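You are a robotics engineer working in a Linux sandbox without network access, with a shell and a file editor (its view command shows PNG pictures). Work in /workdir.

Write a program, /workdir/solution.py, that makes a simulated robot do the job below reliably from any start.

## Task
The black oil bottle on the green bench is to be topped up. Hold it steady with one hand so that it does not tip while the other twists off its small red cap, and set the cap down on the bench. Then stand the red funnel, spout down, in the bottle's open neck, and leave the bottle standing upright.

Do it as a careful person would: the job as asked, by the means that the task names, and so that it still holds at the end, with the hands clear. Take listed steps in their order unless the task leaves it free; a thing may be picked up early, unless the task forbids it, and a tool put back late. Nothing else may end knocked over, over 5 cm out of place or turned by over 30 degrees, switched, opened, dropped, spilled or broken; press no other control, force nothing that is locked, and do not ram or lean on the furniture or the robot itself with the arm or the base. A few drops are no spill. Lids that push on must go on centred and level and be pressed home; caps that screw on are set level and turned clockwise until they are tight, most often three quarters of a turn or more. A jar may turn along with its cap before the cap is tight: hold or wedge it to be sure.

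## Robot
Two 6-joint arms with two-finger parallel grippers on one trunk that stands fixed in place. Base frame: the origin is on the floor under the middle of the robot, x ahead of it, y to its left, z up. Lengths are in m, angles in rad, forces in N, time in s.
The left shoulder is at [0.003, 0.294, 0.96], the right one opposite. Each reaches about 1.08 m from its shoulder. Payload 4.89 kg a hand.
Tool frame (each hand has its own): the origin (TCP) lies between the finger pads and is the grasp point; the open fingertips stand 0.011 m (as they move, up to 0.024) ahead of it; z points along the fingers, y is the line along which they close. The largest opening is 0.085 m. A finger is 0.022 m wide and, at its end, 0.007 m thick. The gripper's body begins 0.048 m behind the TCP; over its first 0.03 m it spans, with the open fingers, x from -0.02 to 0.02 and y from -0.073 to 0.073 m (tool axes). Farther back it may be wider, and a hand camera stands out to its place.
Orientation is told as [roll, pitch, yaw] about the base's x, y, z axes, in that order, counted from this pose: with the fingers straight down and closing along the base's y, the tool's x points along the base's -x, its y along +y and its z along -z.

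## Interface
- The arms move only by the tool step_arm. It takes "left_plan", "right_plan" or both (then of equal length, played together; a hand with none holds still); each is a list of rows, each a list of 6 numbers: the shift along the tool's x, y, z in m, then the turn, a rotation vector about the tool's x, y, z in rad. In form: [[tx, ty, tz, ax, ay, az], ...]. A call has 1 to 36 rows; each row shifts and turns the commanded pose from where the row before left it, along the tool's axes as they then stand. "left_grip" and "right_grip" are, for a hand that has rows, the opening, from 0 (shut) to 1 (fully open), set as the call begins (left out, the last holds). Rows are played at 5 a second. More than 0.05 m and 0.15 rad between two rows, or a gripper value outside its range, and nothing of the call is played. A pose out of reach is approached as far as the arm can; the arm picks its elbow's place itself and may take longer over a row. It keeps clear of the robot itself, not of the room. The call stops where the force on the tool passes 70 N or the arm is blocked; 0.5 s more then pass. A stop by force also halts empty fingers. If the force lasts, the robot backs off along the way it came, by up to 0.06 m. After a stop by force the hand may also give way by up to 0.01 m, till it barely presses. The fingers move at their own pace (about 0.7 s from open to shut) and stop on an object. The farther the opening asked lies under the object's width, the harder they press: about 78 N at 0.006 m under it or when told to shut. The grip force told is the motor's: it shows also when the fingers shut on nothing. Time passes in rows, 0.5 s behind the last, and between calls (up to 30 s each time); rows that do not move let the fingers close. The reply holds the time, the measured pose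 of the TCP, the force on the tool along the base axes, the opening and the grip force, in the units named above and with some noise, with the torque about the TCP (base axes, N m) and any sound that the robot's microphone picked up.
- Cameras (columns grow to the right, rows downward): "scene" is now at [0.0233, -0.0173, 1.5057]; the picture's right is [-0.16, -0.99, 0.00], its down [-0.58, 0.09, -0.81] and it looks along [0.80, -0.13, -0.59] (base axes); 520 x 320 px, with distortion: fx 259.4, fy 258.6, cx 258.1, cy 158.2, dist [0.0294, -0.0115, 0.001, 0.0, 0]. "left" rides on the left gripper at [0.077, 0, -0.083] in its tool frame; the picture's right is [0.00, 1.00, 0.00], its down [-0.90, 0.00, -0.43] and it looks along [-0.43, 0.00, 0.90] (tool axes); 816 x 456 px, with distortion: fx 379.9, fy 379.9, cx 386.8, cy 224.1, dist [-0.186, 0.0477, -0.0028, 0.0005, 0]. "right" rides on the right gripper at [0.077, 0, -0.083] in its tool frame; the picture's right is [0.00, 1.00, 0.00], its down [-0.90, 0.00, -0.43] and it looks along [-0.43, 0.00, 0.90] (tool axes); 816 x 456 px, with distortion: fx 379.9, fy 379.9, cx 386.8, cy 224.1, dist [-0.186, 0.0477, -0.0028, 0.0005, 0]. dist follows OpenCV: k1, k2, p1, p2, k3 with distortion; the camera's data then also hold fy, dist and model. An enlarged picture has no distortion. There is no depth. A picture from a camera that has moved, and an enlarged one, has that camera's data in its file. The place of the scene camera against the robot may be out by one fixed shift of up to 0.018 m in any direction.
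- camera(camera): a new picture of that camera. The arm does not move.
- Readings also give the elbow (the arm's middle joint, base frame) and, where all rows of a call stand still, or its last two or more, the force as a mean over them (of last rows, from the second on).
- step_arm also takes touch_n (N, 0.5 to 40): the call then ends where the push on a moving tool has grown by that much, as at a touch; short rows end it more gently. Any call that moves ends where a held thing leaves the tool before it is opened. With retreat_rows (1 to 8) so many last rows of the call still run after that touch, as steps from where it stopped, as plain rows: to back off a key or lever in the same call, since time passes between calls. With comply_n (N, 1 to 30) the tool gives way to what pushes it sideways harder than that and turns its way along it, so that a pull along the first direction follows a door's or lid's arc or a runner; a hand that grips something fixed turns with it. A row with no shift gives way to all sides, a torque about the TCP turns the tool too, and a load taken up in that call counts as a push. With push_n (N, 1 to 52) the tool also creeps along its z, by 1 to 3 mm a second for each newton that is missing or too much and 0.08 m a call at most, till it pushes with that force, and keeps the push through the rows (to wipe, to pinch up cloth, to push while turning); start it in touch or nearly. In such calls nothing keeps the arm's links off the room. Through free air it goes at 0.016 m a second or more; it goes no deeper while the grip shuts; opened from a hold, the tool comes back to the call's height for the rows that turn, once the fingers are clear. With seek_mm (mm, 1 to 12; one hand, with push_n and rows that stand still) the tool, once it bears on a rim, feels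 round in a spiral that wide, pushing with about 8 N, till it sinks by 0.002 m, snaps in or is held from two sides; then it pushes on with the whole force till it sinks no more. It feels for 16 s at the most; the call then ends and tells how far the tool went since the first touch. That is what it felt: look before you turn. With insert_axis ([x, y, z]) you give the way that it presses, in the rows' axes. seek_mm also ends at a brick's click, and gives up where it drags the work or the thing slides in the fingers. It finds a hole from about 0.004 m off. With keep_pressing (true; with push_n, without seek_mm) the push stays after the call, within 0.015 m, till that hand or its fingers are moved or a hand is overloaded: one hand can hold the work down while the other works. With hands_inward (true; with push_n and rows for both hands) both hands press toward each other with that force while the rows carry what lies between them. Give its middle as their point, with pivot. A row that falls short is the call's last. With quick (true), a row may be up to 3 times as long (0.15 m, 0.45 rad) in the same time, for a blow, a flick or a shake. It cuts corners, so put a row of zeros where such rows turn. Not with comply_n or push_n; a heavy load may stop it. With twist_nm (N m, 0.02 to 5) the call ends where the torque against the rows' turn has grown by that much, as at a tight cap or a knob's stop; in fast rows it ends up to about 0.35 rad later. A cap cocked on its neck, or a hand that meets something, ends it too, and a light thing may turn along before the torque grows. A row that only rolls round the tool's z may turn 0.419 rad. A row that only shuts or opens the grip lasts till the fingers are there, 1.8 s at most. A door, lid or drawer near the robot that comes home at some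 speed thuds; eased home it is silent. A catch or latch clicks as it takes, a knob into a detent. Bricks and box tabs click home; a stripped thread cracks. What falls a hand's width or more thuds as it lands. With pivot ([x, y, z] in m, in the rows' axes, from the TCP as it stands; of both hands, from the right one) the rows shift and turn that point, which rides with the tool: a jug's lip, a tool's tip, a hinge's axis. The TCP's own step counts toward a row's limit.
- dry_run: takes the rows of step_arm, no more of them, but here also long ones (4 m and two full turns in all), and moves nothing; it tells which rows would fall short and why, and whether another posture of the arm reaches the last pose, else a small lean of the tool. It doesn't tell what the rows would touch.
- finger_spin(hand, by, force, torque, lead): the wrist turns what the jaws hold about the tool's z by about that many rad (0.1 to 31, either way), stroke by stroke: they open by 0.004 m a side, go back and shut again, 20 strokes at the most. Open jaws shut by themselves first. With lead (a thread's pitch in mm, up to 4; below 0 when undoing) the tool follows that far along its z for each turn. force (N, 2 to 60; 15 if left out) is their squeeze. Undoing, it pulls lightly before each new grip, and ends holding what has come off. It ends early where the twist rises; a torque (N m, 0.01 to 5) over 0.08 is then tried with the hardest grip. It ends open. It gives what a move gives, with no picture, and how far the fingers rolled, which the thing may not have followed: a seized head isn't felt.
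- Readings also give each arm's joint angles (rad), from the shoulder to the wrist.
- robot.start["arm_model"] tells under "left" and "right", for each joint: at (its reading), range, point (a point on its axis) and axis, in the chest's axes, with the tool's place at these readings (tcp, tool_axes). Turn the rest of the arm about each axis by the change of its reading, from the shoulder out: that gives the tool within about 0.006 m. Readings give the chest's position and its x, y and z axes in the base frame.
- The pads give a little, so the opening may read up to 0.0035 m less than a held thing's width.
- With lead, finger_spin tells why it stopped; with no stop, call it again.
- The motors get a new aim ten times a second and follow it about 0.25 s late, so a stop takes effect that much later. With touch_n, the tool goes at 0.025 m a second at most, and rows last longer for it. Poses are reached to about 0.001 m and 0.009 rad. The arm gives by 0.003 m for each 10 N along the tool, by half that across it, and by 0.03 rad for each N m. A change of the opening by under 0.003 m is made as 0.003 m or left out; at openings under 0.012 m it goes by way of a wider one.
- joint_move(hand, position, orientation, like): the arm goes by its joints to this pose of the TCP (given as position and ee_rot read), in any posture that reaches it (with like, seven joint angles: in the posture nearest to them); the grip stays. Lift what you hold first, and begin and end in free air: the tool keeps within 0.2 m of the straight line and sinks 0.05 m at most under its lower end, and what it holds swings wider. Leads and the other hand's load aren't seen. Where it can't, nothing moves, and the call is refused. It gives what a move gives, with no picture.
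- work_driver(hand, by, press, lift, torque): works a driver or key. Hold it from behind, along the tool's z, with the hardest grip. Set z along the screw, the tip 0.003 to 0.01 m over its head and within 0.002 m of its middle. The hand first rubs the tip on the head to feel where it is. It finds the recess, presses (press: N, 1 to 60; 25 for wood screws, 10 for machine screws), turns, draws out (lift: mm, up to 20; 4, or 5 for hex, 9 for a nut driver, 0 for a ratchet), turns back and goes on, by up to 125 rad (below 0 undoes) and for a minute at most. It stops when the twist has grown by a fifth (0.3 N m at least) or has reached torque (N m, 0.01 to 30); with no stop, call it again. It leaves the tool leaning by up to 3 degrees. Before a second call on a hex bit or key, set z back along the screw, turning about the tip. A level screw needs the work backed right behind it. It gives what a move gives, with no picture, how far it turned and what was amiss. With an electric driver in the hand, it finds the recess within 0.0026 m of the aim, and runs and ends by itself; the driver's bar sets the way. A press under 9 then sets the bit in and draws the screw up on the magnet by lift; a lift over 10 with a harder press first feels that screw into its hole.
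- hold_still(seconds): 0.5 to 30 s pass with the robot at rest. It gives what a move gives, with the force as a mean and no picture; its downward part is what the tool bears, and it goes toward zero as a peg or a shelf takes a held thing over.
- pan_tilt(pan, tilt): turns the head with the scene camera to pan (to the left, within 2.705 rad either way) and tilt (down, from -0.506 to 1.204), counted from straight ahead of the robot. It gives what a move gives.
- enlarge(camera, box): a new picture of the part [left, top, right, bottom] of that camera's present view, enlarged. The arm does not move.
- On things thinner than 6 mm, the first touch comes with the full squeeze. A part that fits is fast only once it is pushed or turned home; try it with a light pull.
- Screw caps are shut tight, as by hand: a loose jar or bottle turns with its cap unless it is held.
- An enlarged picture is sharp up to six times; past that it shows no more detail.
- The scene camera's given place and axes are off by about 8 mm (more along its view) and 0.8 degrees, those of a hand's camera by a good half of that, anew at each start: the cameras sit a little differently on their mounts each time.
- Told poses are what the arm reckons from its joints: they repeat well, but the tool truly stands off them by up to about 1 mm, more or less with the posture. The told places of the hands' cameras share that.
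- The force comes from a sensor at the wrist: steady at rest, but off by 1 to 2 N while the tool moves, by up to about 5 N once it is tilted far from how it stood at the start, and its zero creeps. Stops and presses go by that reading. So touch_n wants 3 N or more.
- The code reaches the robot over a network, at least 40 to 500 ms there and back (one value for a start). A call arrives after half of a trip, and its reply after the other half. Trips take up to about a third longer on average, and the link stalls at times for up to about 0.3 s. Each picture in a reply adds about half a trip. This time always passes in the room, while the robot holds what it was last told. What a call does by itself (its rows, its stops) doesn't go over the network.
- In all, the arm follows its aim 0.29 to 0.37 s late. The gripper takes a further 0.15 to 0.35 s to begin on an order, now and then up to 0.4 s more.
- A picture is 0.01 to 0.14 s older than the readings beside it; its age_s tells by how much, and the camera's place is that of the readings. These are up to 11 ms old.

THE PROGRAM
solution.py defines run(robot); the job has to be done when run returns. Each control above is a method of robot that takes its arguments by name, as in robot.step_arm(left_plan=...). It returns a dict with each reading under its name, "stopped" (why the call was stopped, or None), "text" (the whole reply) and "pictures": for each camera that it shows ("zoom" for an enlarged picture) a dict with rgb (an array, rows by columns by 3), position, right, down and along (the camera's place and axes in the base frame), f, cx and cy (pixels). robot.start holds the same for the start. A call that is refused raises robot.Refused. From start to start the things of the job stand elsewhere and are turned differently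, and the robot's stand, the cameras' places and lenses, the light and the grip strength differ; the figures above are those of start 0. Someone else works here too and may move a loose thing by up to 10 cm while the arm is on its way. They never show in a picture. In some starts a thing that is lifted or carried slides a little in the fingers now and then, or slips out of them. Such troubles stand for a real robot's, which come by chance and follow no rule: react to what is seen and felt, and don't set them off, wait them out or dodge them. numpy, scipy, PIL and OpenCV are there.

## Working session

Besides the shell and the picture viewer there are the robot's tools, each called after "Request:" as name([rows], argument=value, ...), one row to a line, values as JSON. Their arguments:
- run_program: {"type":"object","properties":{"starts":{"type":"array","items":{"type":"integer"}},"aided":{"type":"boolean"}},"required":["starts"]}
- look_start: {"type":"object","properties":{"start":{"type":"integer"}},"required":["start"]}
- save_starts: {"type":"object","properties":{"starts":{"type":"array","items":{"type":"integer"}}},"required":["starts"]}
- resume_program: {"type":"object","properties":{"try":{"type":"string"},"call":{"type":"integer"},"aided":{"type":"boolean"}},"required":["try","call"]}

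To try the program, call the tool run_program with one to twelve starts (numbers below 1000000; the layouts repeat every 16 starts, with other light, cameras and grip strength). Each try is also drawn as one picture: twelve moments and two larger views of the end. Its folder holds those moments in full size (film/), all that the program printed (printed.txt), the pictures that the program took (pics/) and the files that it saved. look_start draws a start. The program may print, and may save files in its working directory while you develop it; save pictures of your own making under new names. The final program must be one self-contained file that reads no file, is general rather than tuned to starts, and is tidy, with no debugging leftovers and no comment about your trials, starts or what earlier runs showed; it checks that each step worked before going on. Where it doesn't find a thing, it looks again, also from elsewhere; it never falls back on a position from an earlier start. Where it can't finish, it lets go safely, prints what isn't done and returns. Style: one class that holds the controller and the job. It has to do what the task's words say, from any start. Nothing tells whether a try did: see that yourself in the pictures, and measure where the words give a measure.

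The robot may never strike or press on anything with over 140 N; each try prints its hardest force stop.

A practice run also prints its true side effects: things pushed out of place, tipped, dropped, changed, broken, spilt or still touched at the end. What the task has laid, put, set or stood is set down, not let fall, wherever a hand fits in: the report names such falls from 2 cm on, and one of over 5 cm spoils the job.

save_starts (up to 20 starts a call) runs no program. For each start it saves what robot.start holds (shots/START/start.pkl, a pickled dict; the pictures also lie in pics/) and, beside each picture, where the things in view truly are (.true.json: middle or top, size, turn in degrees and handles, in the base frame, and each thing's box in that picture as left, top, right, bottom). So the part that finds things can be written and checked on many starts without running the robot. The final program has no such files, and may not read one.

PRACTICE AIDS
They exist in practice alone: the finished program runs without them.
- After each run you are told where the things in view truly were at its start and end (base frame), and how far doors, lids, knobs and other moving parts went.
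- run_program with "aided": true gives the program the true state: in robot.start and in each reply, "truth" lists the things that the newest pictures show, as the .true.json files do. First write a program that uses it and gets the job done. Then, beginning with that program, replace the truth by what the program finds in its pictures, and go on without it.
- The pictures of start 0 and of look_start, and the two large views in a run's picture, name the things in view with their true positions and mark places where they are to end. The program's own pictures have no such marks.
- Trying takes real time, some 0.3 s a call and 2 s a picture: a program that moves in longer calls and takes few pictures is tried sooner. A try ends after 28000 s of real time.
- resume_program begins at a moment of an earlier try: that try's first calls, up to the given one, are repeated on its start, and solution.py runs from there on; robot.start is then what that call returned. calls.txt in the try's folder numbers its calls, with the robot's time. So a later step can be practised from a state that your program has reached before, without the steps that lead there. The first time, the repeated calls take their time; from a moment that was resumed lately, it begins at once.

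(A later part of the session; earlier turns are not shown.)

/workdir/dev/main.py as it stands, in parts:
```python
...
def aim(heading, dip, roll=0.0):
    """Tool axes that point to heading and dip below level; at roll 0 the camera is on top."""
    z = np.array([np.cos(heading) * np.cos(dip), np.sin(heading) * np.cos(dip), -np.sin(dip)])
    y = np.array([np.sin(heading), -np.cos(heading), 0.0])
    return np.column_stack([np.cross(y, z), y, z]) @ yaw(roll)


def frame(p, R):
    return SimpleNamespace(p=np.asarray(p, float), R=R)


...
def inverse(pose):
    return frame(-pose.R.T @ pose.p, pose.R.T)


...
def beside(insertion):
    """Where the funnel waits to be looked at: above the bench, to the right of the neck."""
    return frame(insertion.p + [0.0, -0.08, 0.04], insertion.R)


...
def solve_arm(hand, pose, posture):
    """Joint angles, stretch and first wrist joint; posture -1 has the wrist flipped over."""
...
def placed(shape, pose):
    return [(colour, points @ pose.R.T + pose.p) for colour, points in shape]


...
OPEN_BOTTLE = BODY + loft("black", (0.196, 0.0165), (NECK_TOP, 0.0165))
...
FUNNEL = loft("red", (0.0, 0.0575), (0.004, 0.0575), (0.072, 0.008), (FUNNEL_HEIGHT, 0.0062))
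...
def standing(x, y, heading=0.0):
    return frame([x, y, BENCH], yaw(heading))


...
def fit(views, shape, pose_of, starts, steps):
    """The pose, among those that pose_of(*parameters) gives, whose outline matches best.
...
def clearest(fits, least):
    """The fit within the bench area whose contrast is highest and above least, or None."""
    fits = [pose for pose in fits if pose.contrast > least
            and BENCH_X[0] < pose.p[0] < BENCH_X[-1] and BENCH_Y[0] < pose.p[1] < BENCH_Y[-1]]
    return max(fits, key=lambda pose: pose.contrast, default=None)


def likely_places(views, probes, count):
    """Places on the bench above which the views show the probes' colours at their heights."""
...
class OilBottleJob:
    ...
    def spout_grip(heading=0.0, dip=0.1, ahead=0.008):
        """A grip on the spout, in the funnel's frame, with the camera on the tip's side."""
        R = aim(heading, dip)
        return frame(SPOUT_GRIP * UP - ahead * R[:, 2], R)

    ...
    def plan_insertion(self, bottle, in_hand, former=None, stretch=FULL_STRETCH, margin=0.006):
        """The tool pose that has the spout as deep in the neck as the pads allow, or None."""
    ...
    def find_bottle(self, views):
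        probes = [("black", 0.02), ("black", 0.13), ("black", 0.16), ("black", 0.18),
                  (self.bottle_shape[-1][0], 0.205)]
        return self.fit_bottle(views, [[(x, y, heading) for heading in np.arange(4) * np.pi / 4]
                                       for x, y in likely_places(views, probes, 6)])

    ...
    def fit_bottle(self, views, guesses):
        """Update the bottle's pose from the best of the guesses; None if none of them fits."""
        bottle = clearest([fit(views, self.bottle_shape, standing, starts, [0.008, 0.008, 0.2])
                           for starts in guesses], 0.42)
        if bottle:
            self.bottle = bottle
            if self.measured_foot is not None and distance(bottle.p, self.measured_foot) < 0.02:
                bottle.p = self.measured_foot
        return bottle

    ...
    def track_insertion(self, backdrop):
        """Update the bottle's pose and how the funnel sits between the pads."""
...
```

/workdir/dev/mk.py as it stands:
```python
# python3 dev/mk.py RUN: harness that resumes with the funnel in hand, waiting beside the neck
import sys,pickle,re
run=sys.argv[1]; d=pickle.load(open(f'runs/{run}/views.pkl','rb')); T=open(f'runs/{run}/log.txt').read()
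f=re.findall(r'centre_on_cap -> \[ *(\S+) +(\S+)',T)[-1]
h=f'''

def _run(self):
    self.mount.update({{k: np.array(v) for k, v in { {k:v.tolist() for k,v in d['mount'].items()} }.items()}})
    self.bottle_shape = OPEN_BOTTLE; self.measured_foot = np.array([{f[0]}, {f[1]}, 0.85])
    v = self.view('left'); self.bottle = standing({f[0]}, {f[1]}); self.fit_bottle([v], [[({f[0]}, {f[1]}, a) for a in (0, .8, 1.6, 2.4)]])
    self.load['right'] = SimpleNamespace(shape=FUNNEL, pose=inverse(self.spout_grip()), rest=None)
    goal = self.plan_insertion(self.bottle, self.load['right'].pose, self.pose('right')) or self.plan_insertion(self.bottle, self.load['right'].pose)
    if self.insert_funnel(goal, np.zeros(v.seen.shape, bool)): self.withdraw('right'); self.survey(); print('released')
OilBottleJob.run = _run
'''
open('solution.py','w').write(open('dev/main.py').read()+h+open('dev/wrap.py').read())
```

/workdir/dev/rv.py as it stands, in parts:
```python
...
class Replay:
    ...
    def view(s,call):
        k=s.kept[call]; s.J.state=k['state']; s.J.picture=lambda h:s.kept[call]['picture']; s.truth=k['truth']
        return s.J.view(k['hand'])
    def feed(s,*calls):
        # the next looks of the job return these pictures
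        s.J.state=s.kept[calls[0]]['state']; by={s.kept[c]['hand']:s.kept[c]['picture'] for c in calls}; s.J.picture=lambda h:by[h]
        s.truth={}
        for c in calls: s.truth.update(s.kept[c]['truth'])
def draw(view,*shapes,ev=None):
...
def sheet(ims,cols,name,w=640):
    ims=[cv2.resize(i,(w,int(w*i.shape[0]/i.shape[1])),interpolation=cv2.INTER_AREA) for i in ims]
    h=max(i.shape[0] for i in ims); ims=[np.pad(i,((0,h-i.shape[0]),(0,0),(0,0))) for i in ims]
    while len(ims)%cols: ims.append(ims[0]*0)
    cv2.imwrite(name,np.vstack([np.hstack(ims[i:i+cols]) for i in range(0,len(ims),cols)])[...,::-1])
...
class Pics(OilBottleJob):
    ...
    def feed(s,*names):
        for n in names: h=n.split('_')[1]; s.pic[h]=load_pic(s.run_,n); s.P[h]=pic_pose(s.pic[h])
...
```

```bash
cd /workdir && grep -E "_bottle ->" runs/057_start184/log.txt | cut -c1-110; for d in runs/03[458]_* runs/043_* runs/05[07]_*; do grep -E "(find|track)_bottle -> \[" $d/log.txt | sed -E "s/.*(find|track)_bottle.*c=([0-9.]+).*/\2 \1 ${d#runs/}/" | sort | head -1; done | sort | head -8
cat > dev/t18.py <<'EOF'
import sys,re; sys.path.insert(0,'dev')
from rv import *
run=sys.argv[1]; R=Replay(run); J=R.J; T=open(f'runs/{run}/log.txt').read()
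ms=sorted(re.findall(r'(?m)^ *(\d+) .*_bottle -> \[ *(\S+) +(\S+).*c=([\d.]+)',T),key=lambda m:float(m[3]))[:2]; ims=[]
for c,x,y,s in ms:
    v=R.view(int(c)); b=fit([v],OPEN_BOTTLE,standing,[(float(x),float(y),a) for a in (0,.8,1.6,2.4)],[.008,.008,.2]); print(c,s,b.p,b.contrast,b.cover)
    ims+=[draw(v,placed(OPEN_BOTTLE,b)),draw(v,placed(OPEN_BOTTLE,b),ev='black')]
sheet(ims,2,'/tmp/a.png',w=700)
EOF
python3 dev/t18.py 057_start184
```

```text
 11   14.2    find_bottle -> [0.82  0.002 0.85 ] c=0.57/0.57
 11   14.2   plan_bottle -> (right [-0.02  0.    0.1 ] hd 0 dip -0, (0.000, 0.200, 0.000))
 15   23.9    track_bottle -> [0.822 0.001 0.85 ] c=0.72/0.76
 18   26.8    track_bottle -> [0.822 0.001 0.85 ] c=0.73/0.77
 21   29.5    track_bottle -> [0.822 0.    0.85 ] c=0.74/0.79
 27   43.3   carry_bottle -> True
 53  113.8    find_bottle -> [0.823 0.203 0.85 ] c=0.55/0.57
 60  125.6    find_bottle -> [0.823 0.203 0.85 ] c=0.54/0.57
 79  160.0     track_bottle -> [0.823 0.203 0.85 ] c=0.58/0.58
 82  162.6     track_bottle -> [0.823 0.203 0.85 ] c=0.53/0.58
 85  167.3      track_bottle -> [0.823 0.203 0.85 ] c=0.47/0.52
101  196.1    find_bottle -> [0.823 0.203 0.85 ] c=0.52/0.53
0.47 track 057_start184
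0.50 find 043_start148
0.51 find 034_start121
0.51 find 057_start185
0.53 find 038_start137
0.53 track 043_start154
0.55 find 034_start117
0.55 find 034_start122
85 0.47 [0.823 0.195 0.85 ] 0.4705156108104857 0.5241640931226986
101 0.52 [0.825 0.207 0.85 ] 0.5767251530742056 0.5841104895622042
```

View /tmp/a.png

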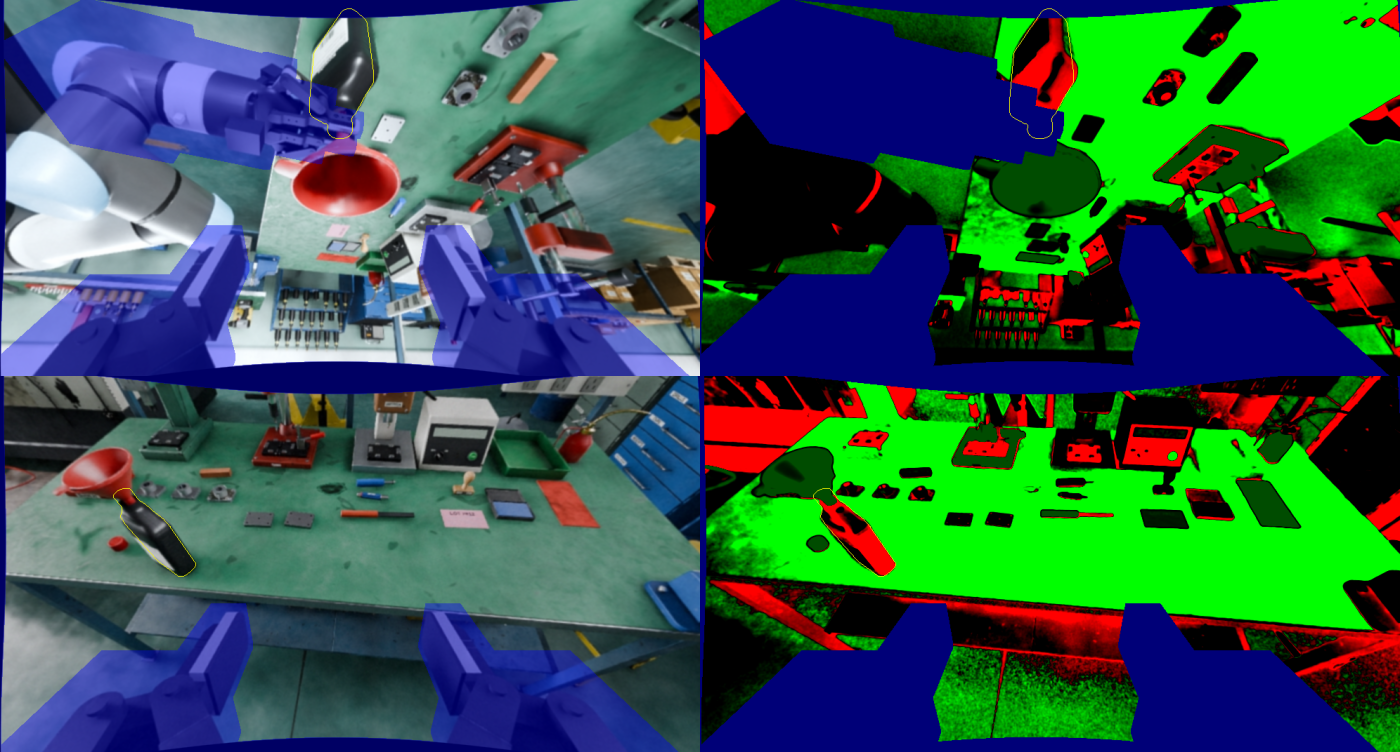

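```bash
cd /workdir && python3 - <<'EOF'
s = open('dev/main.py').read()
old = s[s.index('        return self.fit_bottle(views, [[(x, y, heading) for heading'):s.index('        if bottle:\n            self.bottle = bottle')]
new = '''        guesses = [[(x, y, heading) for heading in np.arange(4) * np.pi / 4]
                   for x, y in likely_places(views, probes, 6)]
        return self.fit_bottle(views, guesses, 0.42)

    def track_bottle(self, views):
        heading = np.arctan2(self.bottle.R[1, 0], self.bottle.R[0, 0])
        return self.fit_bottle(views, [[(*self.bottle.p[:2], heading)]], 0.35)

    def fit_bottle(self, views, guesses, least):
        """Update the bottle's pose from the best of the guesses; None if none of them fits."""
        bottle = clearest([fit(views, self.bottle_shape, standing, starts, [0.008, 0.008, 0.2])
                           for starts in guesses], least)
'''
s = s.replace(old, new)
open('dev/main.py','w').write(s)
EOF
sed -i 's/for a in (0, .8, 1.6, 2.4)\]\])/for a in (0, .8, 1.6, 2.4)]], .4)/' dev/mk.py
diff dev/main_v8.py dev/main.py; cp dev/main.py dev/main_v9.py; cp dev/main.py solution.py; md5sum solution.py
awk 'length>100{print FILENAME": "FNR}' solution.py; grep -nE "open\(|pickle|truth|aided|#.*(start|trial|run )" solution.py
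python3 - <<'EOF'
import ast,re
src=open('/workdir/solution.py').read(); t=ast.parse(src)
names=[n.name for n in ast.walk(t) if isinstance(n,ast.FunctionDef)]+[x.id for n in t.body if isinstance(n,ast.Assign) for x in ast.walk(n.targets[0]) if isinstance(x,ast.Name)]
print('used once:',[n for n in names if len(re.findall(r'\b'+n+r'\b',src))<2])
print('classes:',[n.name for n in t.body if isinstance(n,ast.ClassDef)], len(src.splitlines()),'lines')
EOF
python3 dev/fake.py 50 54
```

```text
1047,1048c1047,1049
<         return self.fit_bottle(views, [[(x, y, heading) for heading in np.arange(4) * np.pi / 4]
<                                        for x, y in likely_places(views, probes, 6)])
---
>         guesses = [[(x, y, heading) for heading in np.arange(4) * np.pi / 4]
>                    for x, y in likely_places(views, probes, 6)]
>         return self.fit_bottle(views, guesses, 0.42)
1052c1053
<         return self.fit_bottle(views, [[(*self.bottle.p[:2], heading)]])
---
>         return self.fit_bottle(views, [[(*self.bottle.p[:2], heading)]], 0.35)
1054c1055
<     def fit_bottle(self, views, guesses):
---
>     def fit_bottle(self, views, guesses, least):
1057c1058
<                            for starts in guesses], 0.42)
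---
>                            for starts in guesses], least)
113ab183b0132bc23b24d9afd2c320c1  solution.py
39:# Edges of a finger pad (start, end, brighter side), with y counted from the pad's face.
used once: ['__init__']
classes: ['OilBottleJob'] 1161 lines
Counter({'Done: the cap is on the bench and the funnel stands in the upright bottle.': 4, 'skewed': 0}) [158.7  160.16 160.4 ]
```

Request:
run_program(starts=[196,197,198,199,200,201,202,203,204,205,206,207])

```text
start 196: the program ran to its end; ended at 171 s after 111 calls; force stops 0; side effects: none; picture: runs/058_start196/film.png
truly, at the start (base frame, m): way oil bottle middle [0.808, 0.342, 0.961], turned -85.0 degrees; funnel middle [0.739, -0.12, 0.912], turned -122.0 degrees
truly, at the end (base frame, m): way oil bottle middle [0.745, 0.306, 0.961], turned -106.0 degrees; funnel middle [0.735, 0.302, 1.078], turned -153.0 degrees
Done: the cap is on the bench and the funnel stands in the upright bottle.

start 197: the program ran to its end; ended at 168 s after 111 calls; force stops 0; side effects: none; picture: runs/058_start197/film.png
truly, at the start (base frame, m): way oil bottle middle [0.857, 0.298, 0.961], turned 127.0 degrees; funnel middle [0.792, -0.041, 0.912], turned 98.0 degrees
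truly, at the end (base frame, m): way oil bottle middle [0.811, 0.267, 0.961], turned -159.0 degrees; funnel middle [0.82, 0.266, 1.077], turned -9.0 degrees
truly, parts that move: tapping slide slides from 0 (shut) to 63 (open) mm: 0 at the start, 0 to 0 on the way, 0 at the end; tapping crank turns from 0 (shut) to 360 (open) degrees: 0 at the start, 0 to 0 on the way, 0 at the end
Done: the cap is on the bench and the funnel stands in the upright bottle.

start 198: the program ran to its end; ended at 150 s after 96 calls; force stops 0; side effects: none; picture: runs/058_start198/film.png
truly, at the start (base frame, m): way oil bottle middle [0.771, 0.233, 0.961], turned 15.0 degrees; funnel middle [0.831, -0.177, 0.912], turned -128.0 degrees; lid middle [0.771, 0.233, 1.065], turned 15.0 degrees
truly, at the end (base frame, m): way oil bottle middle [0.771, 0.235, 0.961], turned 16.0 degrees; funnel middle [0.762, 0.23, 1.077], turned -155.0 degrees
Done: the cap is on the bench and the funnel stands in the upright bottle.

start 199: the program ran to its end; ended at 191 s after 111 calls; force stops 0; side effects: none; picture: runs/058_start199/film.png
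truly, at the start (base frame, m): way oil bottle middle [0.879, 0.368, 0.961], turned 21.0 degrees; funnel middle [0.824, -0.22, 0.912], turned 157.0 degrees
truly, at the end (base frame, m): way oil bottle middle [0.788, 0.268, 0.961], turned 21.0 degrees; funnel middle [0.792, 0.26, 1.076], turned -67.0 degrees
Done: the cap is on the bench and the funnel stands in the upright bottle.

start 200: the program ran to its end; ended at 213 s after 126 calls; force stops 0; side effects: none; picture: runs/058_start200/film.png
truly, at the start (base frame, m): way oil bottle middle [0.823, 0.001, 0.961], turned 66.0 degrees; funnel middle [0.883, -0.296, 0.912], turned -167.0 degrees
truly, at the end (base frame, m): way oil bottle middle [0.801, 0.133, 0.961], turned 78.0 degrees; funnel middle [0.796, 0.125, 1.077], turned -121.0 degrees
truly, parts that move: tapping fixture toggle clamp turns from 0 (shut) to 85 (open) degrees: 85 at the start, 85 to 85 on the way, 85 at the end; marker power switch turns from 0 (shut) to 90 (open) degrees: 0 at the start, 0 to 0 on the way, 0 at the end; marker head slides from 0 (shut) to 95 (open) mm: 0 at the start, 0 to 0 on the way, 0 at the end
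Done: the cap is on the bench and the funnel stands in the upright bottle.

start 201: the program ran to its end; ended at 149 s after 95 calls; force stops 0; side effects: none; picture: runs/058_start201/film.png
truly, at the start (base frame, m): way oil bottle middle [0.843, 0.122, 0.961], turned 42.0 degrees; funnel middle [0.899, -0.243, 0.912], turned 127.0 degrees
truly, at the end (base frame, m): way oil bottle middle [0.824, 0.202, 0.961], turned 42.0 degrees; funnel middle [0.83, 0.194, 1.077], turned -59.0 degrees
Done: the cap is on the bench and the funnel stands in the upright bottle.

start 202: the program ran to its end; ended at 199 s after 120 calls; force stops 0; side effects: none; picture: runs/058_start202/film.png
truly, at the start (base frame, m): way oil bottle middle [0.789, 0.069, 0.961], turned 106.0 degrees; funnel middle [0.964, -0.041, 0.912], turned 67.0 degrees
truly, at the end (base frame, m): way oil bottle middle [0.781, 0.089, 0.961], turned 66.0 degrees; funnel middle [0.789, 0.095, 1.077], turned 32.0 degrees
truly, parts that move: tapping fixture toggle clamp turns from 0 (shut) to 85 (open) degrees: 85 at the start, 85 to 85 on the way, 85 at the end; tapping fixture clamp arm turns from 0 (shut) to 85 (open) degrees: 85 at the start, 85 to 85 on the way, 85 at the end; tapping slide slides from 0 (shut) to 63 (open) mm: 0 at the start, 0 to 0 on the way, 0 at the end; tapping crank turns from 0 (shut) to 360 (open) degrees: 0 at the start, 0 to 0 on the way, 0 at the end
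Done: the cap is on the bench and the funnel stands in the upright bottle.

start 203: the program ran to its end; ended at 176 s after 105 calls; force stops 0; side effects: none; picture: runs/058_start203/film.png
truly, at the start (base frame, m): way oil bottle middle [0.806, 0.085, 0.961], turned 4.0 degrees; funnel middle [0.794, -0.25, 0.912], turned 97.0 degrees
truly, at the end (base frame, m): way oil bottle middle [0.796, 0.125, 0.961], turned 3.0 degrees; funnel middle [0.806, 0.122, 1.078], turned -20.0 degrees
Done: the cap is on the bench and the funnel stands in the upright bottle.

start 204: the program ran to its end; ended at 204 s after 119 calls; force stops 0; side effects: none; picture: runs/058_start204/film.png
truly, at the start (base frame, m): way oil bottle middle [0.868, 0.068, 0.961], turned 170.0 degrees; funnel middle [0.822, -0.076, 0.912], turned -52.0 degrees
truly, at the end (base frame, m): way oil bottle middle [0.791, 0.11, 0.961], turned -160.0 degrees; funnel middle [0.783, 0.117, 1.078], turned 137.0 degrees
truly, parts that move: tapping fixture clamp arm turns from 0 (shut) to 85 (open) degrees: 85 at the start, 85 to 85 on the way, 85 at the end; tapping fixture toggle clamp turns from 0 (shut) to 85 (open) degrees: 85 at the start, 85 to 85 on the way, 85 at the end; tapping slide slides from 0 (shut) to 63 (open) mm: 0 at the start, 0 to 0 on the way, 0 at the end
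Done: the cap is on the bench and the funnel stands in the upright bottle.

start 205: the program ran to its end; ended at 185 s after 95 calls; force stops 0; side effects: none; picture: runs/058_start205/film.png
truly, at the start (base frame, m): way oil bottle middle [0.829, 0.052, 0.961], turned -113.0 degrees; funnel middle [0.9, -0.222, 0.912], turned -97.0 degrees
truly, at the end (base frame, m): way oil bottle middle [0.769, 0.074, 0.961], turned -113.0 degrees; funnel middle [0.76, 0.077, 1.077], turned 161.0 degrees
truly, parts that move: tapping fixture toggle clamp turns from 0 (shut) to 85 (open) degrees: 85 at the start, 85 to 85 on the way, 85 at the end; tapping fixture clamp arm turns from 0 (shut) to 85 (open) degrees: 85 at the start, 85 to 85 on the way, 85 at the end
Done: the cap is on the bench and the funnel stands in the upright bottle.

start 206: the program ran to its end; ended at 221 s after 142 calls; force stops 0; side effects: none; picture: runs/058_start206/film.png
truly, at the start (base frame, m): way oil bottle middle [0.785, 0.316, 0.961], turned 83.0 degrees; funnel middle [0.822, -0.121, 0.912], turned -12.0 degrees
truly, at the end (base frame, m): way oil bottle middle [0.831, 0.235, 0.961], turned 60.0 degrees; funnel middle [0.828, 0.245, 1.079], turned 106.0 degrees
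truly, parts that move: marker power switch turns from 0 (shut) to 90 (open) degrees: 0 at the start, 0 to 0 on the way, 0 at the end
Done: the cap is on the bench and the funnel stands in the upright bottle.

start 207: the program ran to its end; ended at 335 s after 187 calls; force stops 0; side effects: none; picture: runs/058_start207/film.png
truly, at the start (base frame, m): way oil bottle middle [0.769, 0.306, 0.961], turned -123.0 degrees; funnel middle [0.839, -0.296, 0.912], turned -76.0 degrees
truly, at the end (base frame, m): way oil bottle middle [0.77, 0.306, 0.961], turned -124.0 degrees; funnel middle [0.762, 0.312, 1.078], turned 145.0 degrees
truly, parts that move: tapping fixture clamp arm turns from 0 (shut) to 85 (open) degrees: 85 at the start, 85 to 85 on the way, 85 at the end; tapping fixture toggle clamp turns from 0 (shut) to 85 (open) degrees: 85 at the start, 85 to 85 on the way, 85 at the end
Done: the cap is on the bench and the funnel stands in the upright bottle.
```

```bash
cd /workdir; python3 - <<'EOF'
import cv2,numpy as np
ims=[]
for s in range(196,208):
    im=cv2.imread(f'runs/058_start{s}/film.png')[603:1000,0:640].copy(); cv2.putText(im,str(s),(8,385),0,1.1,(255,255,255),3); ims.append(cv2.resize(im,(520,322),interpolation=cv2.INTER_AREA))
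cv2.imwrite('/tmp/ends.png',np.vstack([np.hstack(ims[i:i+3]) for i in range(0,12,3)]))
EOF
for s in $(seq 196 207); do echo -n "$s spin@$(grep finger_spin runs/058_start$s/calls.txt | cut -d' ' -f1 | tr '\n' ',') of $(wc -l < runs/058_start$s/calls.txt) jm $(grep -c joint_move runs/058_start$s/calls.txt); "; done; echo; ls runs/058_start207 runs/058_start207/film | head -30; ls runs/058_start207/pics | grep png | tr '\n' ' '; echo; ls runs/058_start206/pics | grep png | tr '\n' ' '
```

```text
196 spin@54, of 111 jm 1; 197 spin@54, of 111 jm 1; 198 spin@31, of 96 jm 1; 199 spin@54, of 111 jm 1; 200 spin@37, of 126 jm 1; 201 spin@37, of 95 jm 1; 202 spin@54, of 120 jm 1; 203 spin@37, of 105 jm 1; 204 spin@54, of 119 jm 1; 205 spin@37, of 95 jm 1; 206 spin@54, of 142 jm 1; 207 spin@31, of 187 jm 1; 
runs/058_start207:
calls.txt
film
film.png
pics
printed.txt
solution.py

runs/058_start207/film:
00_0s.png
01_20s.png
02_36s.png
03_76s.png
04_94s.png
05_113s.png
06_145s.png
07_174s.png
08_209s.png
09_247s.png
10_296s.png
11_335s.png
000_left.png 000_right.png 000_scene.png 010_left.png 011_right.png 012_left.png 013_right.png 017_left.png 019_right.png 021_left.png 022_right.png 025_left.png 026_right.png 033_left.png 036_left.png 052_left.png 059_left.png 060_right.png 064_right.png 066_right.png 068_right.png 076_left.png 083_left.png 099_left.png 100_right.png 104_right.png 106_right.png 108_right.png 115_left.png 122_left.png 137_left.png 138_right.png 141_right.png 144_right.png 146_right.png 152_left.png 159_left.png 174_left.png 175_right.png 178_right.png 181_right.png 183_right.png 189_left.png 196_left.png 199_left.png 202_left.png 219_left.png 220_right.png 
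000_left.png 000_right.png 000_scene.png 010_left.png 011_right.png 012_left.png 013_right.png 017_left.png 018_right.png 020_left.png 021_right.png 023_left.png 024_right.png 040_left.png 041_right.png 045_left.png 046_right.png 048_left.png 049_right.png 051_left.png 052_right.png 060_left.png 062_left.png 077_left.png 084_left.png 085_right.png 089_right.png 092_left.png 093_right.png 097_right.png 099_right.png 101_right.png 108_left.png 120_left.png 121_right.png 124_right.png 126_right.png 129_right.png 135_left.png 142_left.png 146_left.png 149_left.png 166_left.png 167_right.png 
```

View /tmp/ends.png

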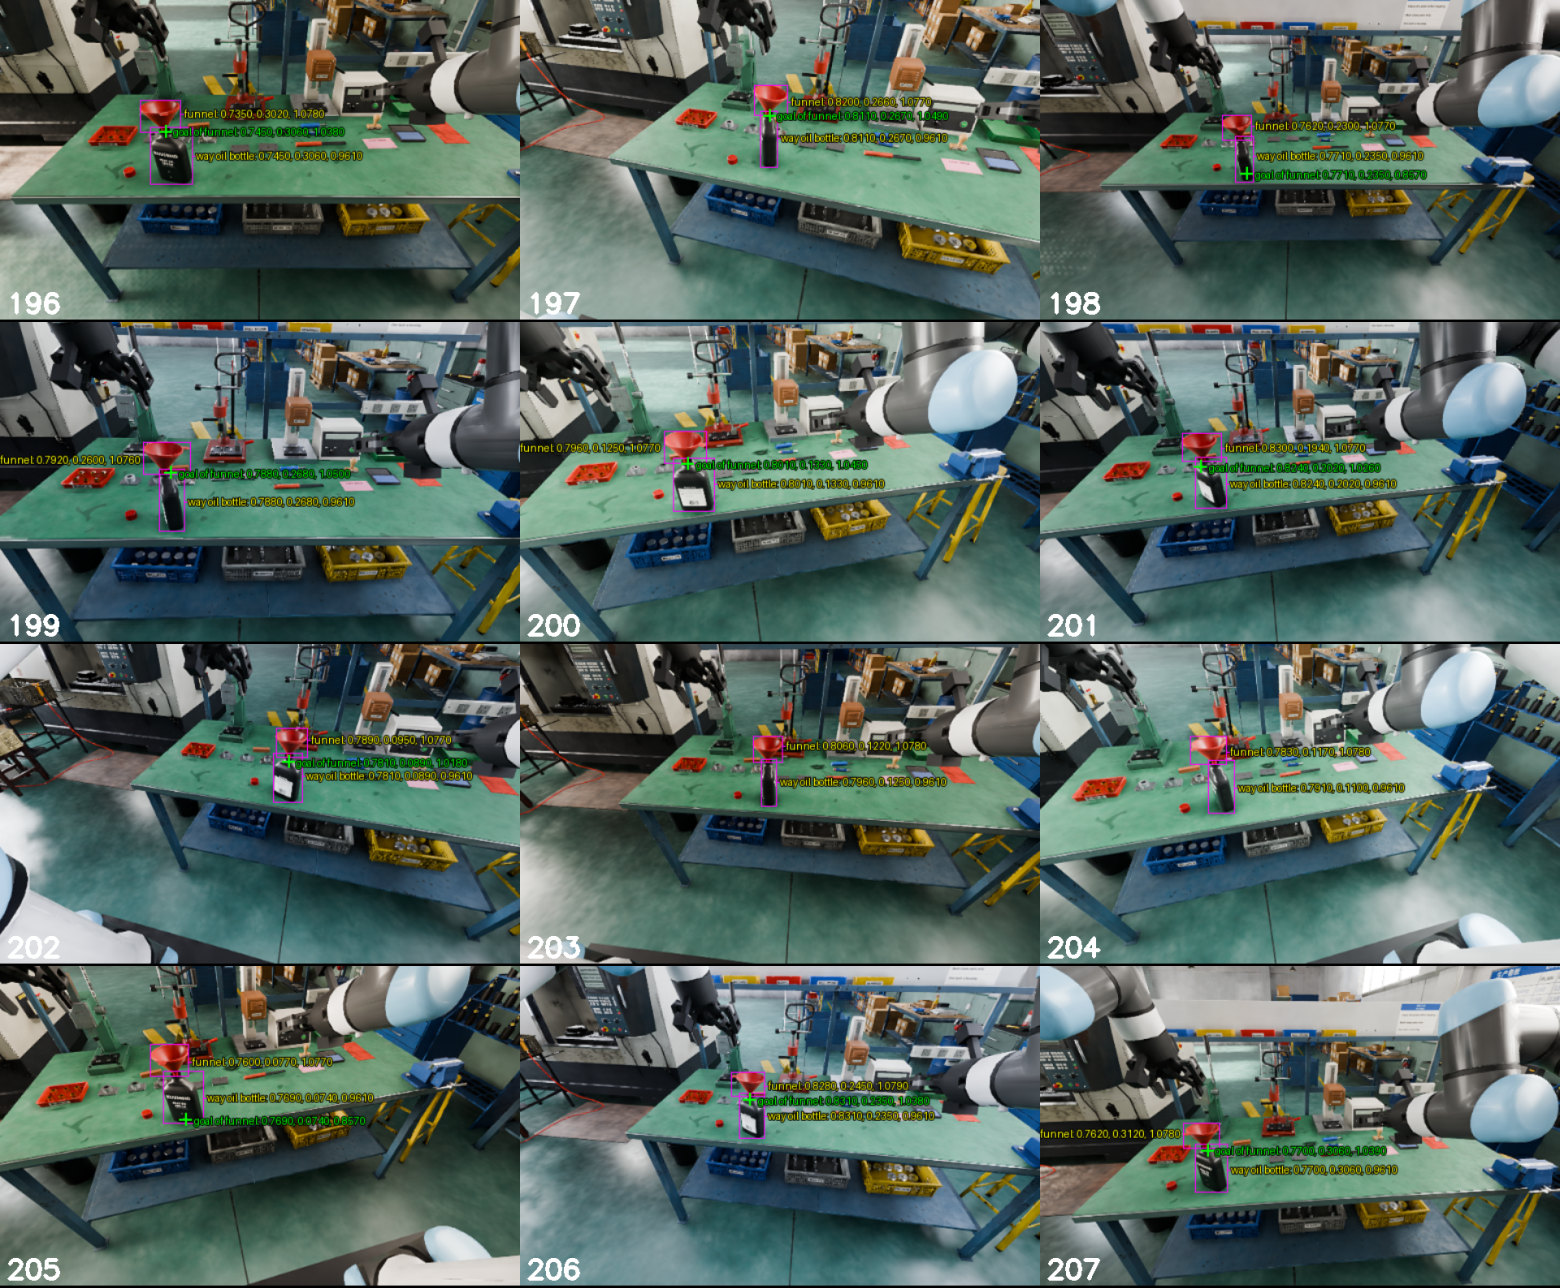

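View /workdir/runs/058_start207/film.png

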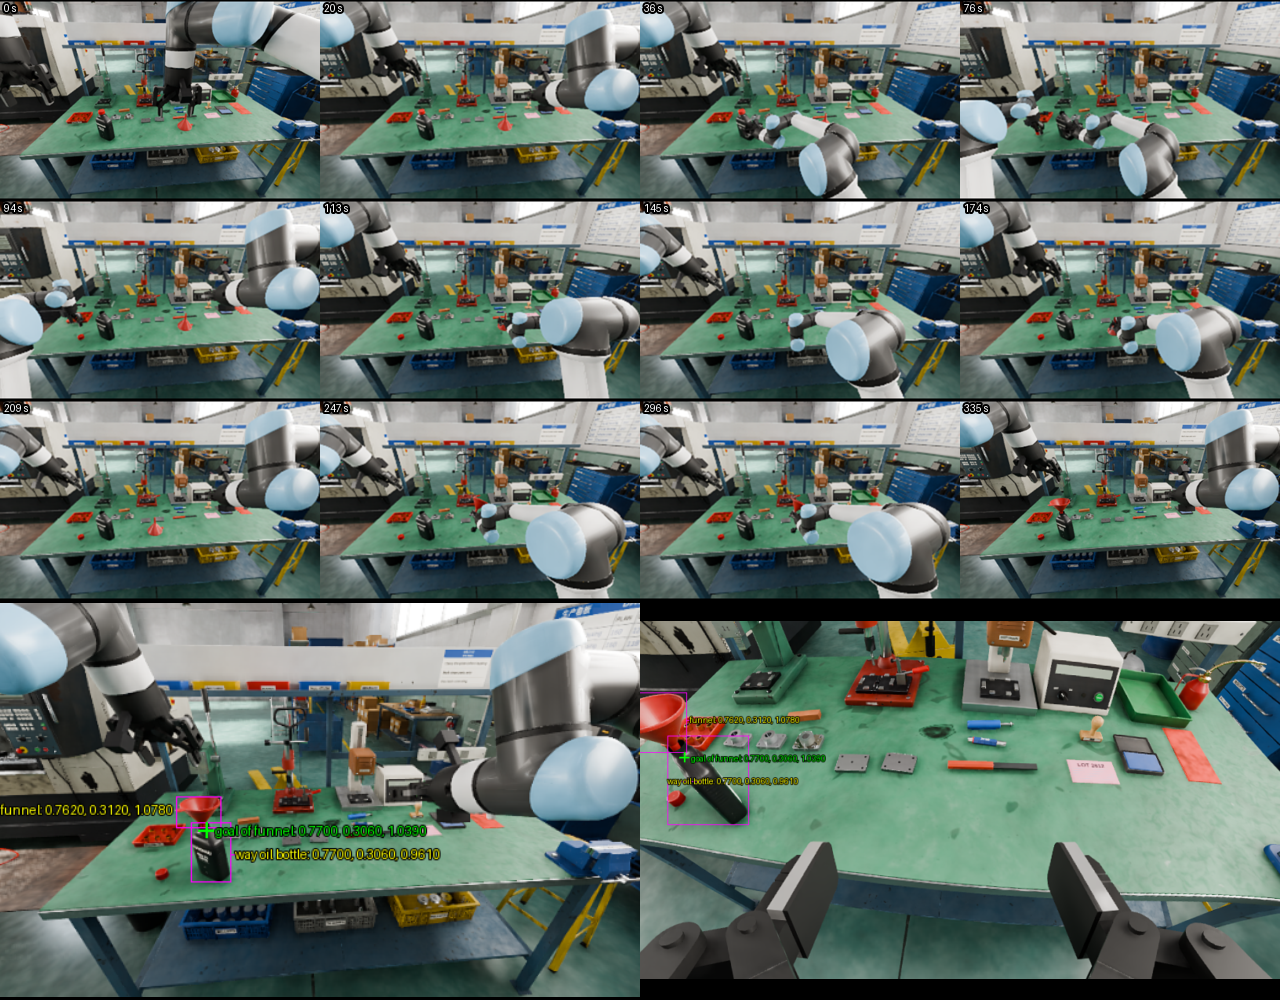

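```bash
cd /workdir && ls runs/058_start200/pics | grep png | tr '\n' ' ' | cut -c200-; echo; ls runs/058_start203/pics | grep png | tr '\n' ' ' | cut -c200-; echo; ls runs/058_start202/pics | grep png | tr '\n' ' ' | cut -c290-; echo; ls runs/058_start204/pics | grep png | tr '\n' ' ' | cut -c290-; python3 - <<'EOF'
import cv2,numpy as np
L=[('207','083_left'),('207','122_left'),('207','159_left'),('207','196_left'),('206','093_right'),('206','121_right')]
ims=[]
for s,n in L:
    im=cv2.imread(f'runs/058_start{s}/pics/{n}.png')
    if 'left' in n: im=im[::-1,::-1].copy()
    cv2.putText(im,s+' '+n,(8,30),0,.9,(255,255,255),2); ims.append(im)
cv2.imwrite('/tmp/a.png',np.vstack([np.hstack(ims[i:i+2]) for i in range(0,6,2)]))
EOF
sed -n 60,90p runs/058_start207/calls.txt | tr '\n' ';'; echo; sed -n 86,104p runs/058_start206/calls.txt | tr '\n' ';'
```

```text
ng 059_left.png 065_left.png 066_right.png 070_right.png 073_left.png 074_right.png 078_right.png 080_right.png 083_right.png 090_left.png 101_left.png 102_right.png 106_right.png 108_right.png 110_right.png 117_left.png 125_left.png 128_left.png 131_left.png 150_left.png 151_right.png 

ng 058_left.png 064_left.png 065_right.png 069_right.png 071_right.png 076_left.png 077_right.png 081_right.png 083_right.png 085_right.png 092_left.png 099_left.png 102_left.png 106_left.png 124_left.png 125_right.png 

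eft.png 062_left.png 077_left.png 084_left.png 085_right.png 089_right.png 093_left.png 094_right.png 098_right.png 100_right.png 103_right.png 109_left.png 117_left.png 120_left.png 123_left.png 142_left.png 143_right.png 

eft.png 063_left.png 078_left.png 085_left.png 086_right.png 090_right.png 093_left.png 094_right.png 098_right.png 100_right.png 102_right.png 109_left.png 117_left.png 120_left.png 123_left.png 142_left.png 143_right.png 
60 119.8 s camera;61 122.0 s step_arm;62 122.3 s dry_run;63 128.1 s step_arm;64 128.4 s dry_run;65 131.8 s step_arm;66 132.1 s camera;67 132.7 s dry_run;68 136.0 s step_arm;69 136.3 s dry_run;70 142.1 s step_arm;71 144.9 s step_arm;72 146.5 s step_arm;73 148.7 s step_arm;74 150.8 s step_arm;75 151.2 s dry_run;76 154.2 s step_arm;77 154.5 s dry_run;78 156.7 s step_arm;79 156.9 s camera;80 157.4 s camera;81 160.4 s dry_run;82 164.4 s step_arm;83 164.7 s camera;84 166.5 s step_arm;85 166.8 s camera;86 168.6 s step_arm;87 168.9 s camera;88 170.3 s step_arm;89 172.3 s step_arm;90 174.1 s step_arm;
86 144.3 s step_arm;87 146.1 s step_arm;88 146.2 s dry_run;89 148.2 s step_arm;90 148.3 s camera;91 150.2 s step_arm;92 150.4 s dry_run;93 153.8 s step_arm;94 155.7 s step_arm;95 157.5 s step_arm;96 157.6 s dry_run;97 161.2 s step_arm;98 161.3 s dry_run;99 163.3 s step_arm;100 163.5 s camera;101 163.7 s camera;102 166.2 s dry_run;103 170.2 s step_arm;104 170.3 s camera;
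```

View /tmp/a.png

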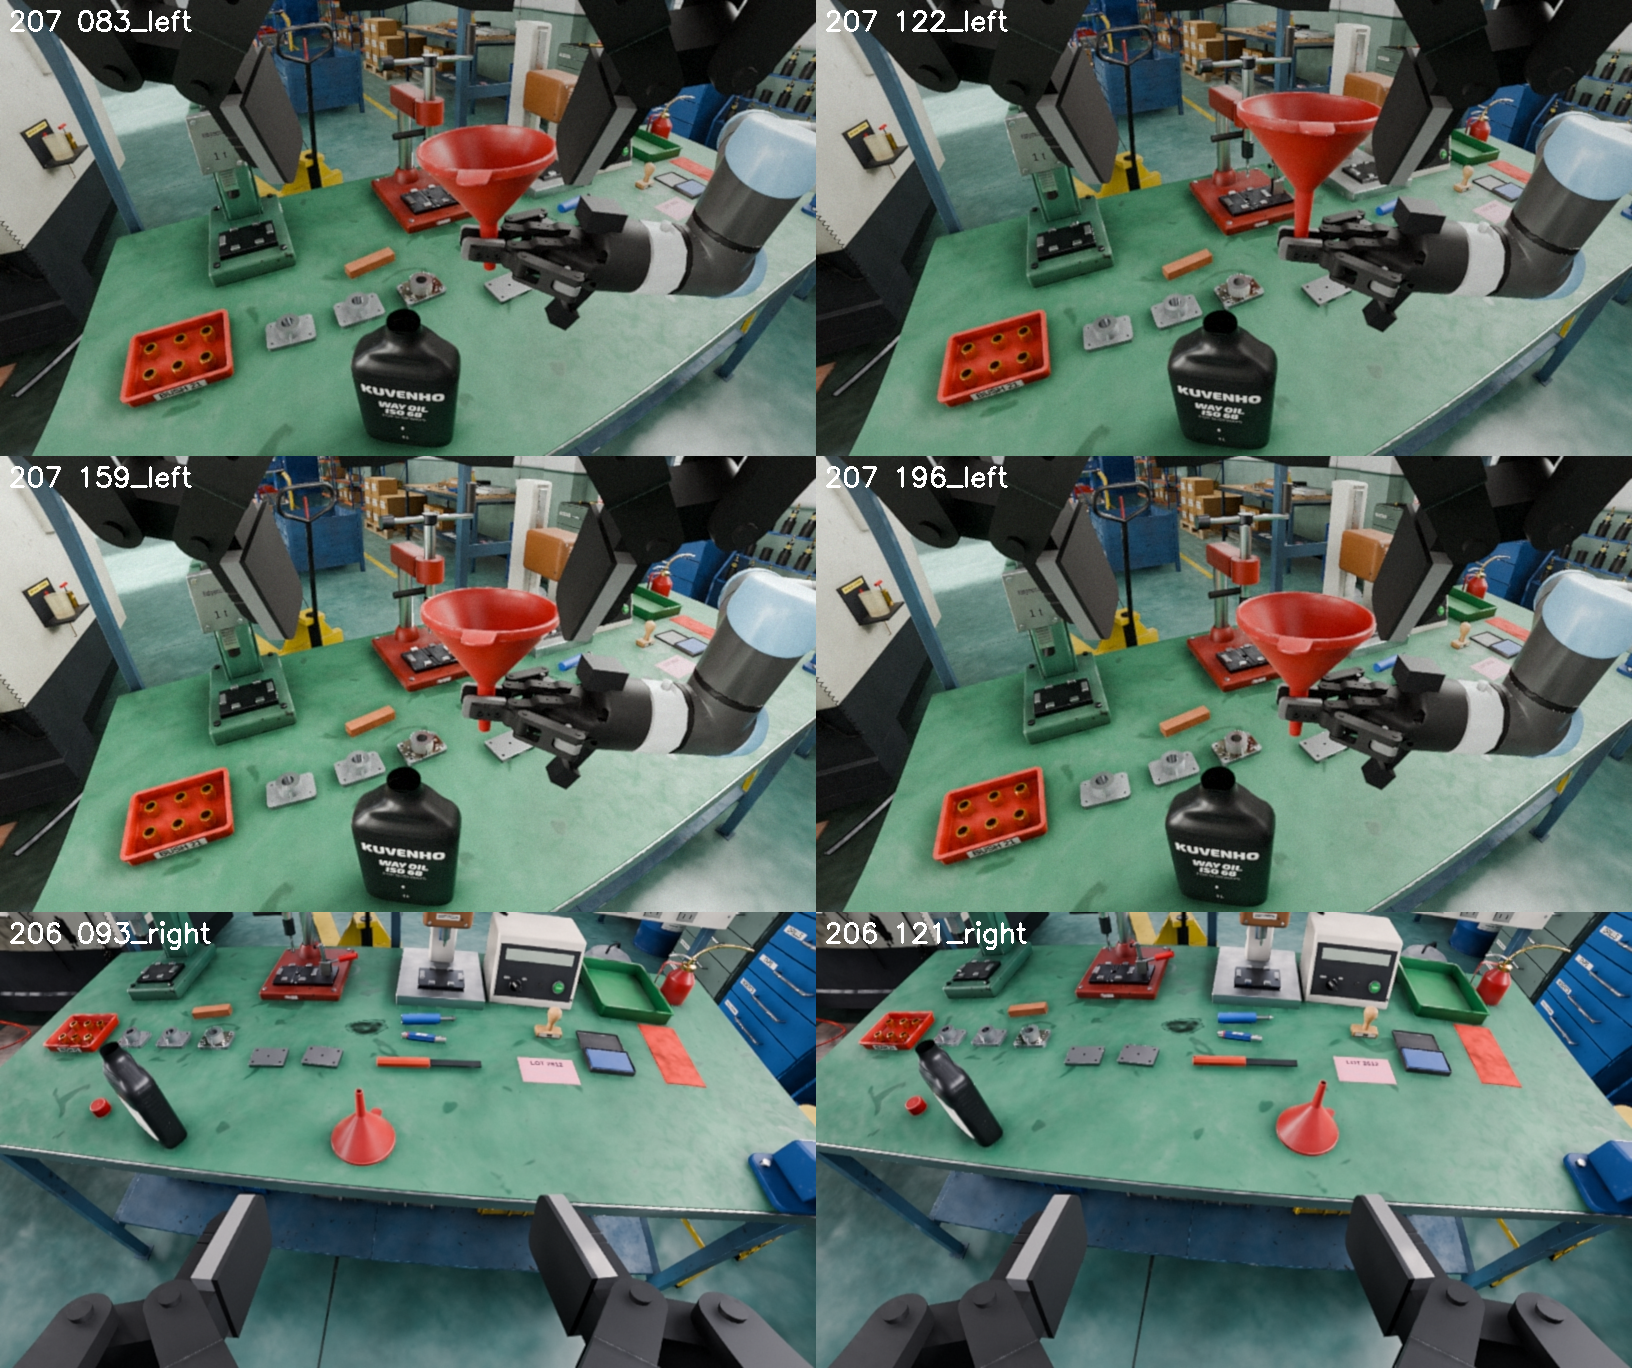

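```bash
cd /workdir && cat > dev/t19.py <<'EOF'
import sys; sys.path.insert(0,'dev')
import main
from rv import *
run='058_start207'; J=Pics(run); print({k:v*1e3 for k,v in J.mount.items()})
J.bottle_shape=OPEN_BOTTLE; J.bottle=standing(.77,.306,np.radians(-124)); J.measured_foot=J.bottle.p.copy(); J.laden=lambda h:True
goal=J.plan_insertion(J.bottle,inverse(J.spout_grip())); print('goal',goal.p,np.degrees(np.arctan2(goal.R[1,2],goal.R[0,2])),goal.R[:,0],solve_arm('right',goal,-1).joints)
last=[]; f0=main.fit
def fit(*a): r=f0(*a); last.append(r); return r
main.fit=fit; ims=[]
for w,n in (('076','083'),('115','122'),('152','159'),('189','196')):
    J.G['right']=.018; J.P['right']=frame([.85,-.2,.94],aim(0,.1)); J.feed(w+'_left')
    back=cv2.dilate((J.view('left').colours['red']>.3).astype(np.uint8),np.ones((5,5)))>0
    J.P['right']=beside(goal); J.feed(n+'_left'); J.load['right']=SimpleNamespace(pose=inverse(J.spout_grip())); last.clear()
    ok=J.track_insertion(back); L=J.load['right'].pose; tip=L.p+.125*L.R[:,2]
    g=J.plan_insertion(J.bottle,L,goal)
    print(n,ok,'contrast',[round(f.contrast,2) for f in last],'tip',tip*1e3,'upright',round(np.arctan2(L.R[2,2],L.R[0,2]),2),'plan',g and g.p)
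    ims.append(draw(J.view('left'),placed(FUNNEL,last[0]))[::-1,::-1])
    pickle.dump((J.bottle,L,goal),open(f'/tmp/case{n}.pkl','wb'))
sheet(ims,2,'/tmp/a.png',w=700)
EOF
python3 dev/t19.py
```

```text
{'left': array([-4.304,  0.044, -5.009]), 'right': array([-5.37 ,  0.445,  2.264])}
goal [0.768 0.298 1.087] 63.02535746439056 [-0.008  0.116 -0.993] [np.float64(0.5266677027471237), np.float64(1.0432475160340522), 0.0, np.float64(0.5568910095382371), np.float64(0.14821124071810043), np.float64(-1.0006863932985741), np.float64(-3.0172212748050966)]
083 True contrast [np.float64(0.97), np.float64(0.73)] tip [ 30.13  -0.   -11.49] upright -0.21 plan None
122 True contrast [np.float64(0.98), np.float64(0.73)] tip [-2.61   0.     0.971] upright -0.11 plan None
159 True contrast [np.float64(0.98), np.float64(0.72)] tip [34.754 -0.    -5.421] upright -0.14 plan None
196 True contrast [np.float64(0.99), np.float64(0.73)] tip [40.578 -0.    -3.276] upright -0.11 plan [0.772 0.304 1.088]
```

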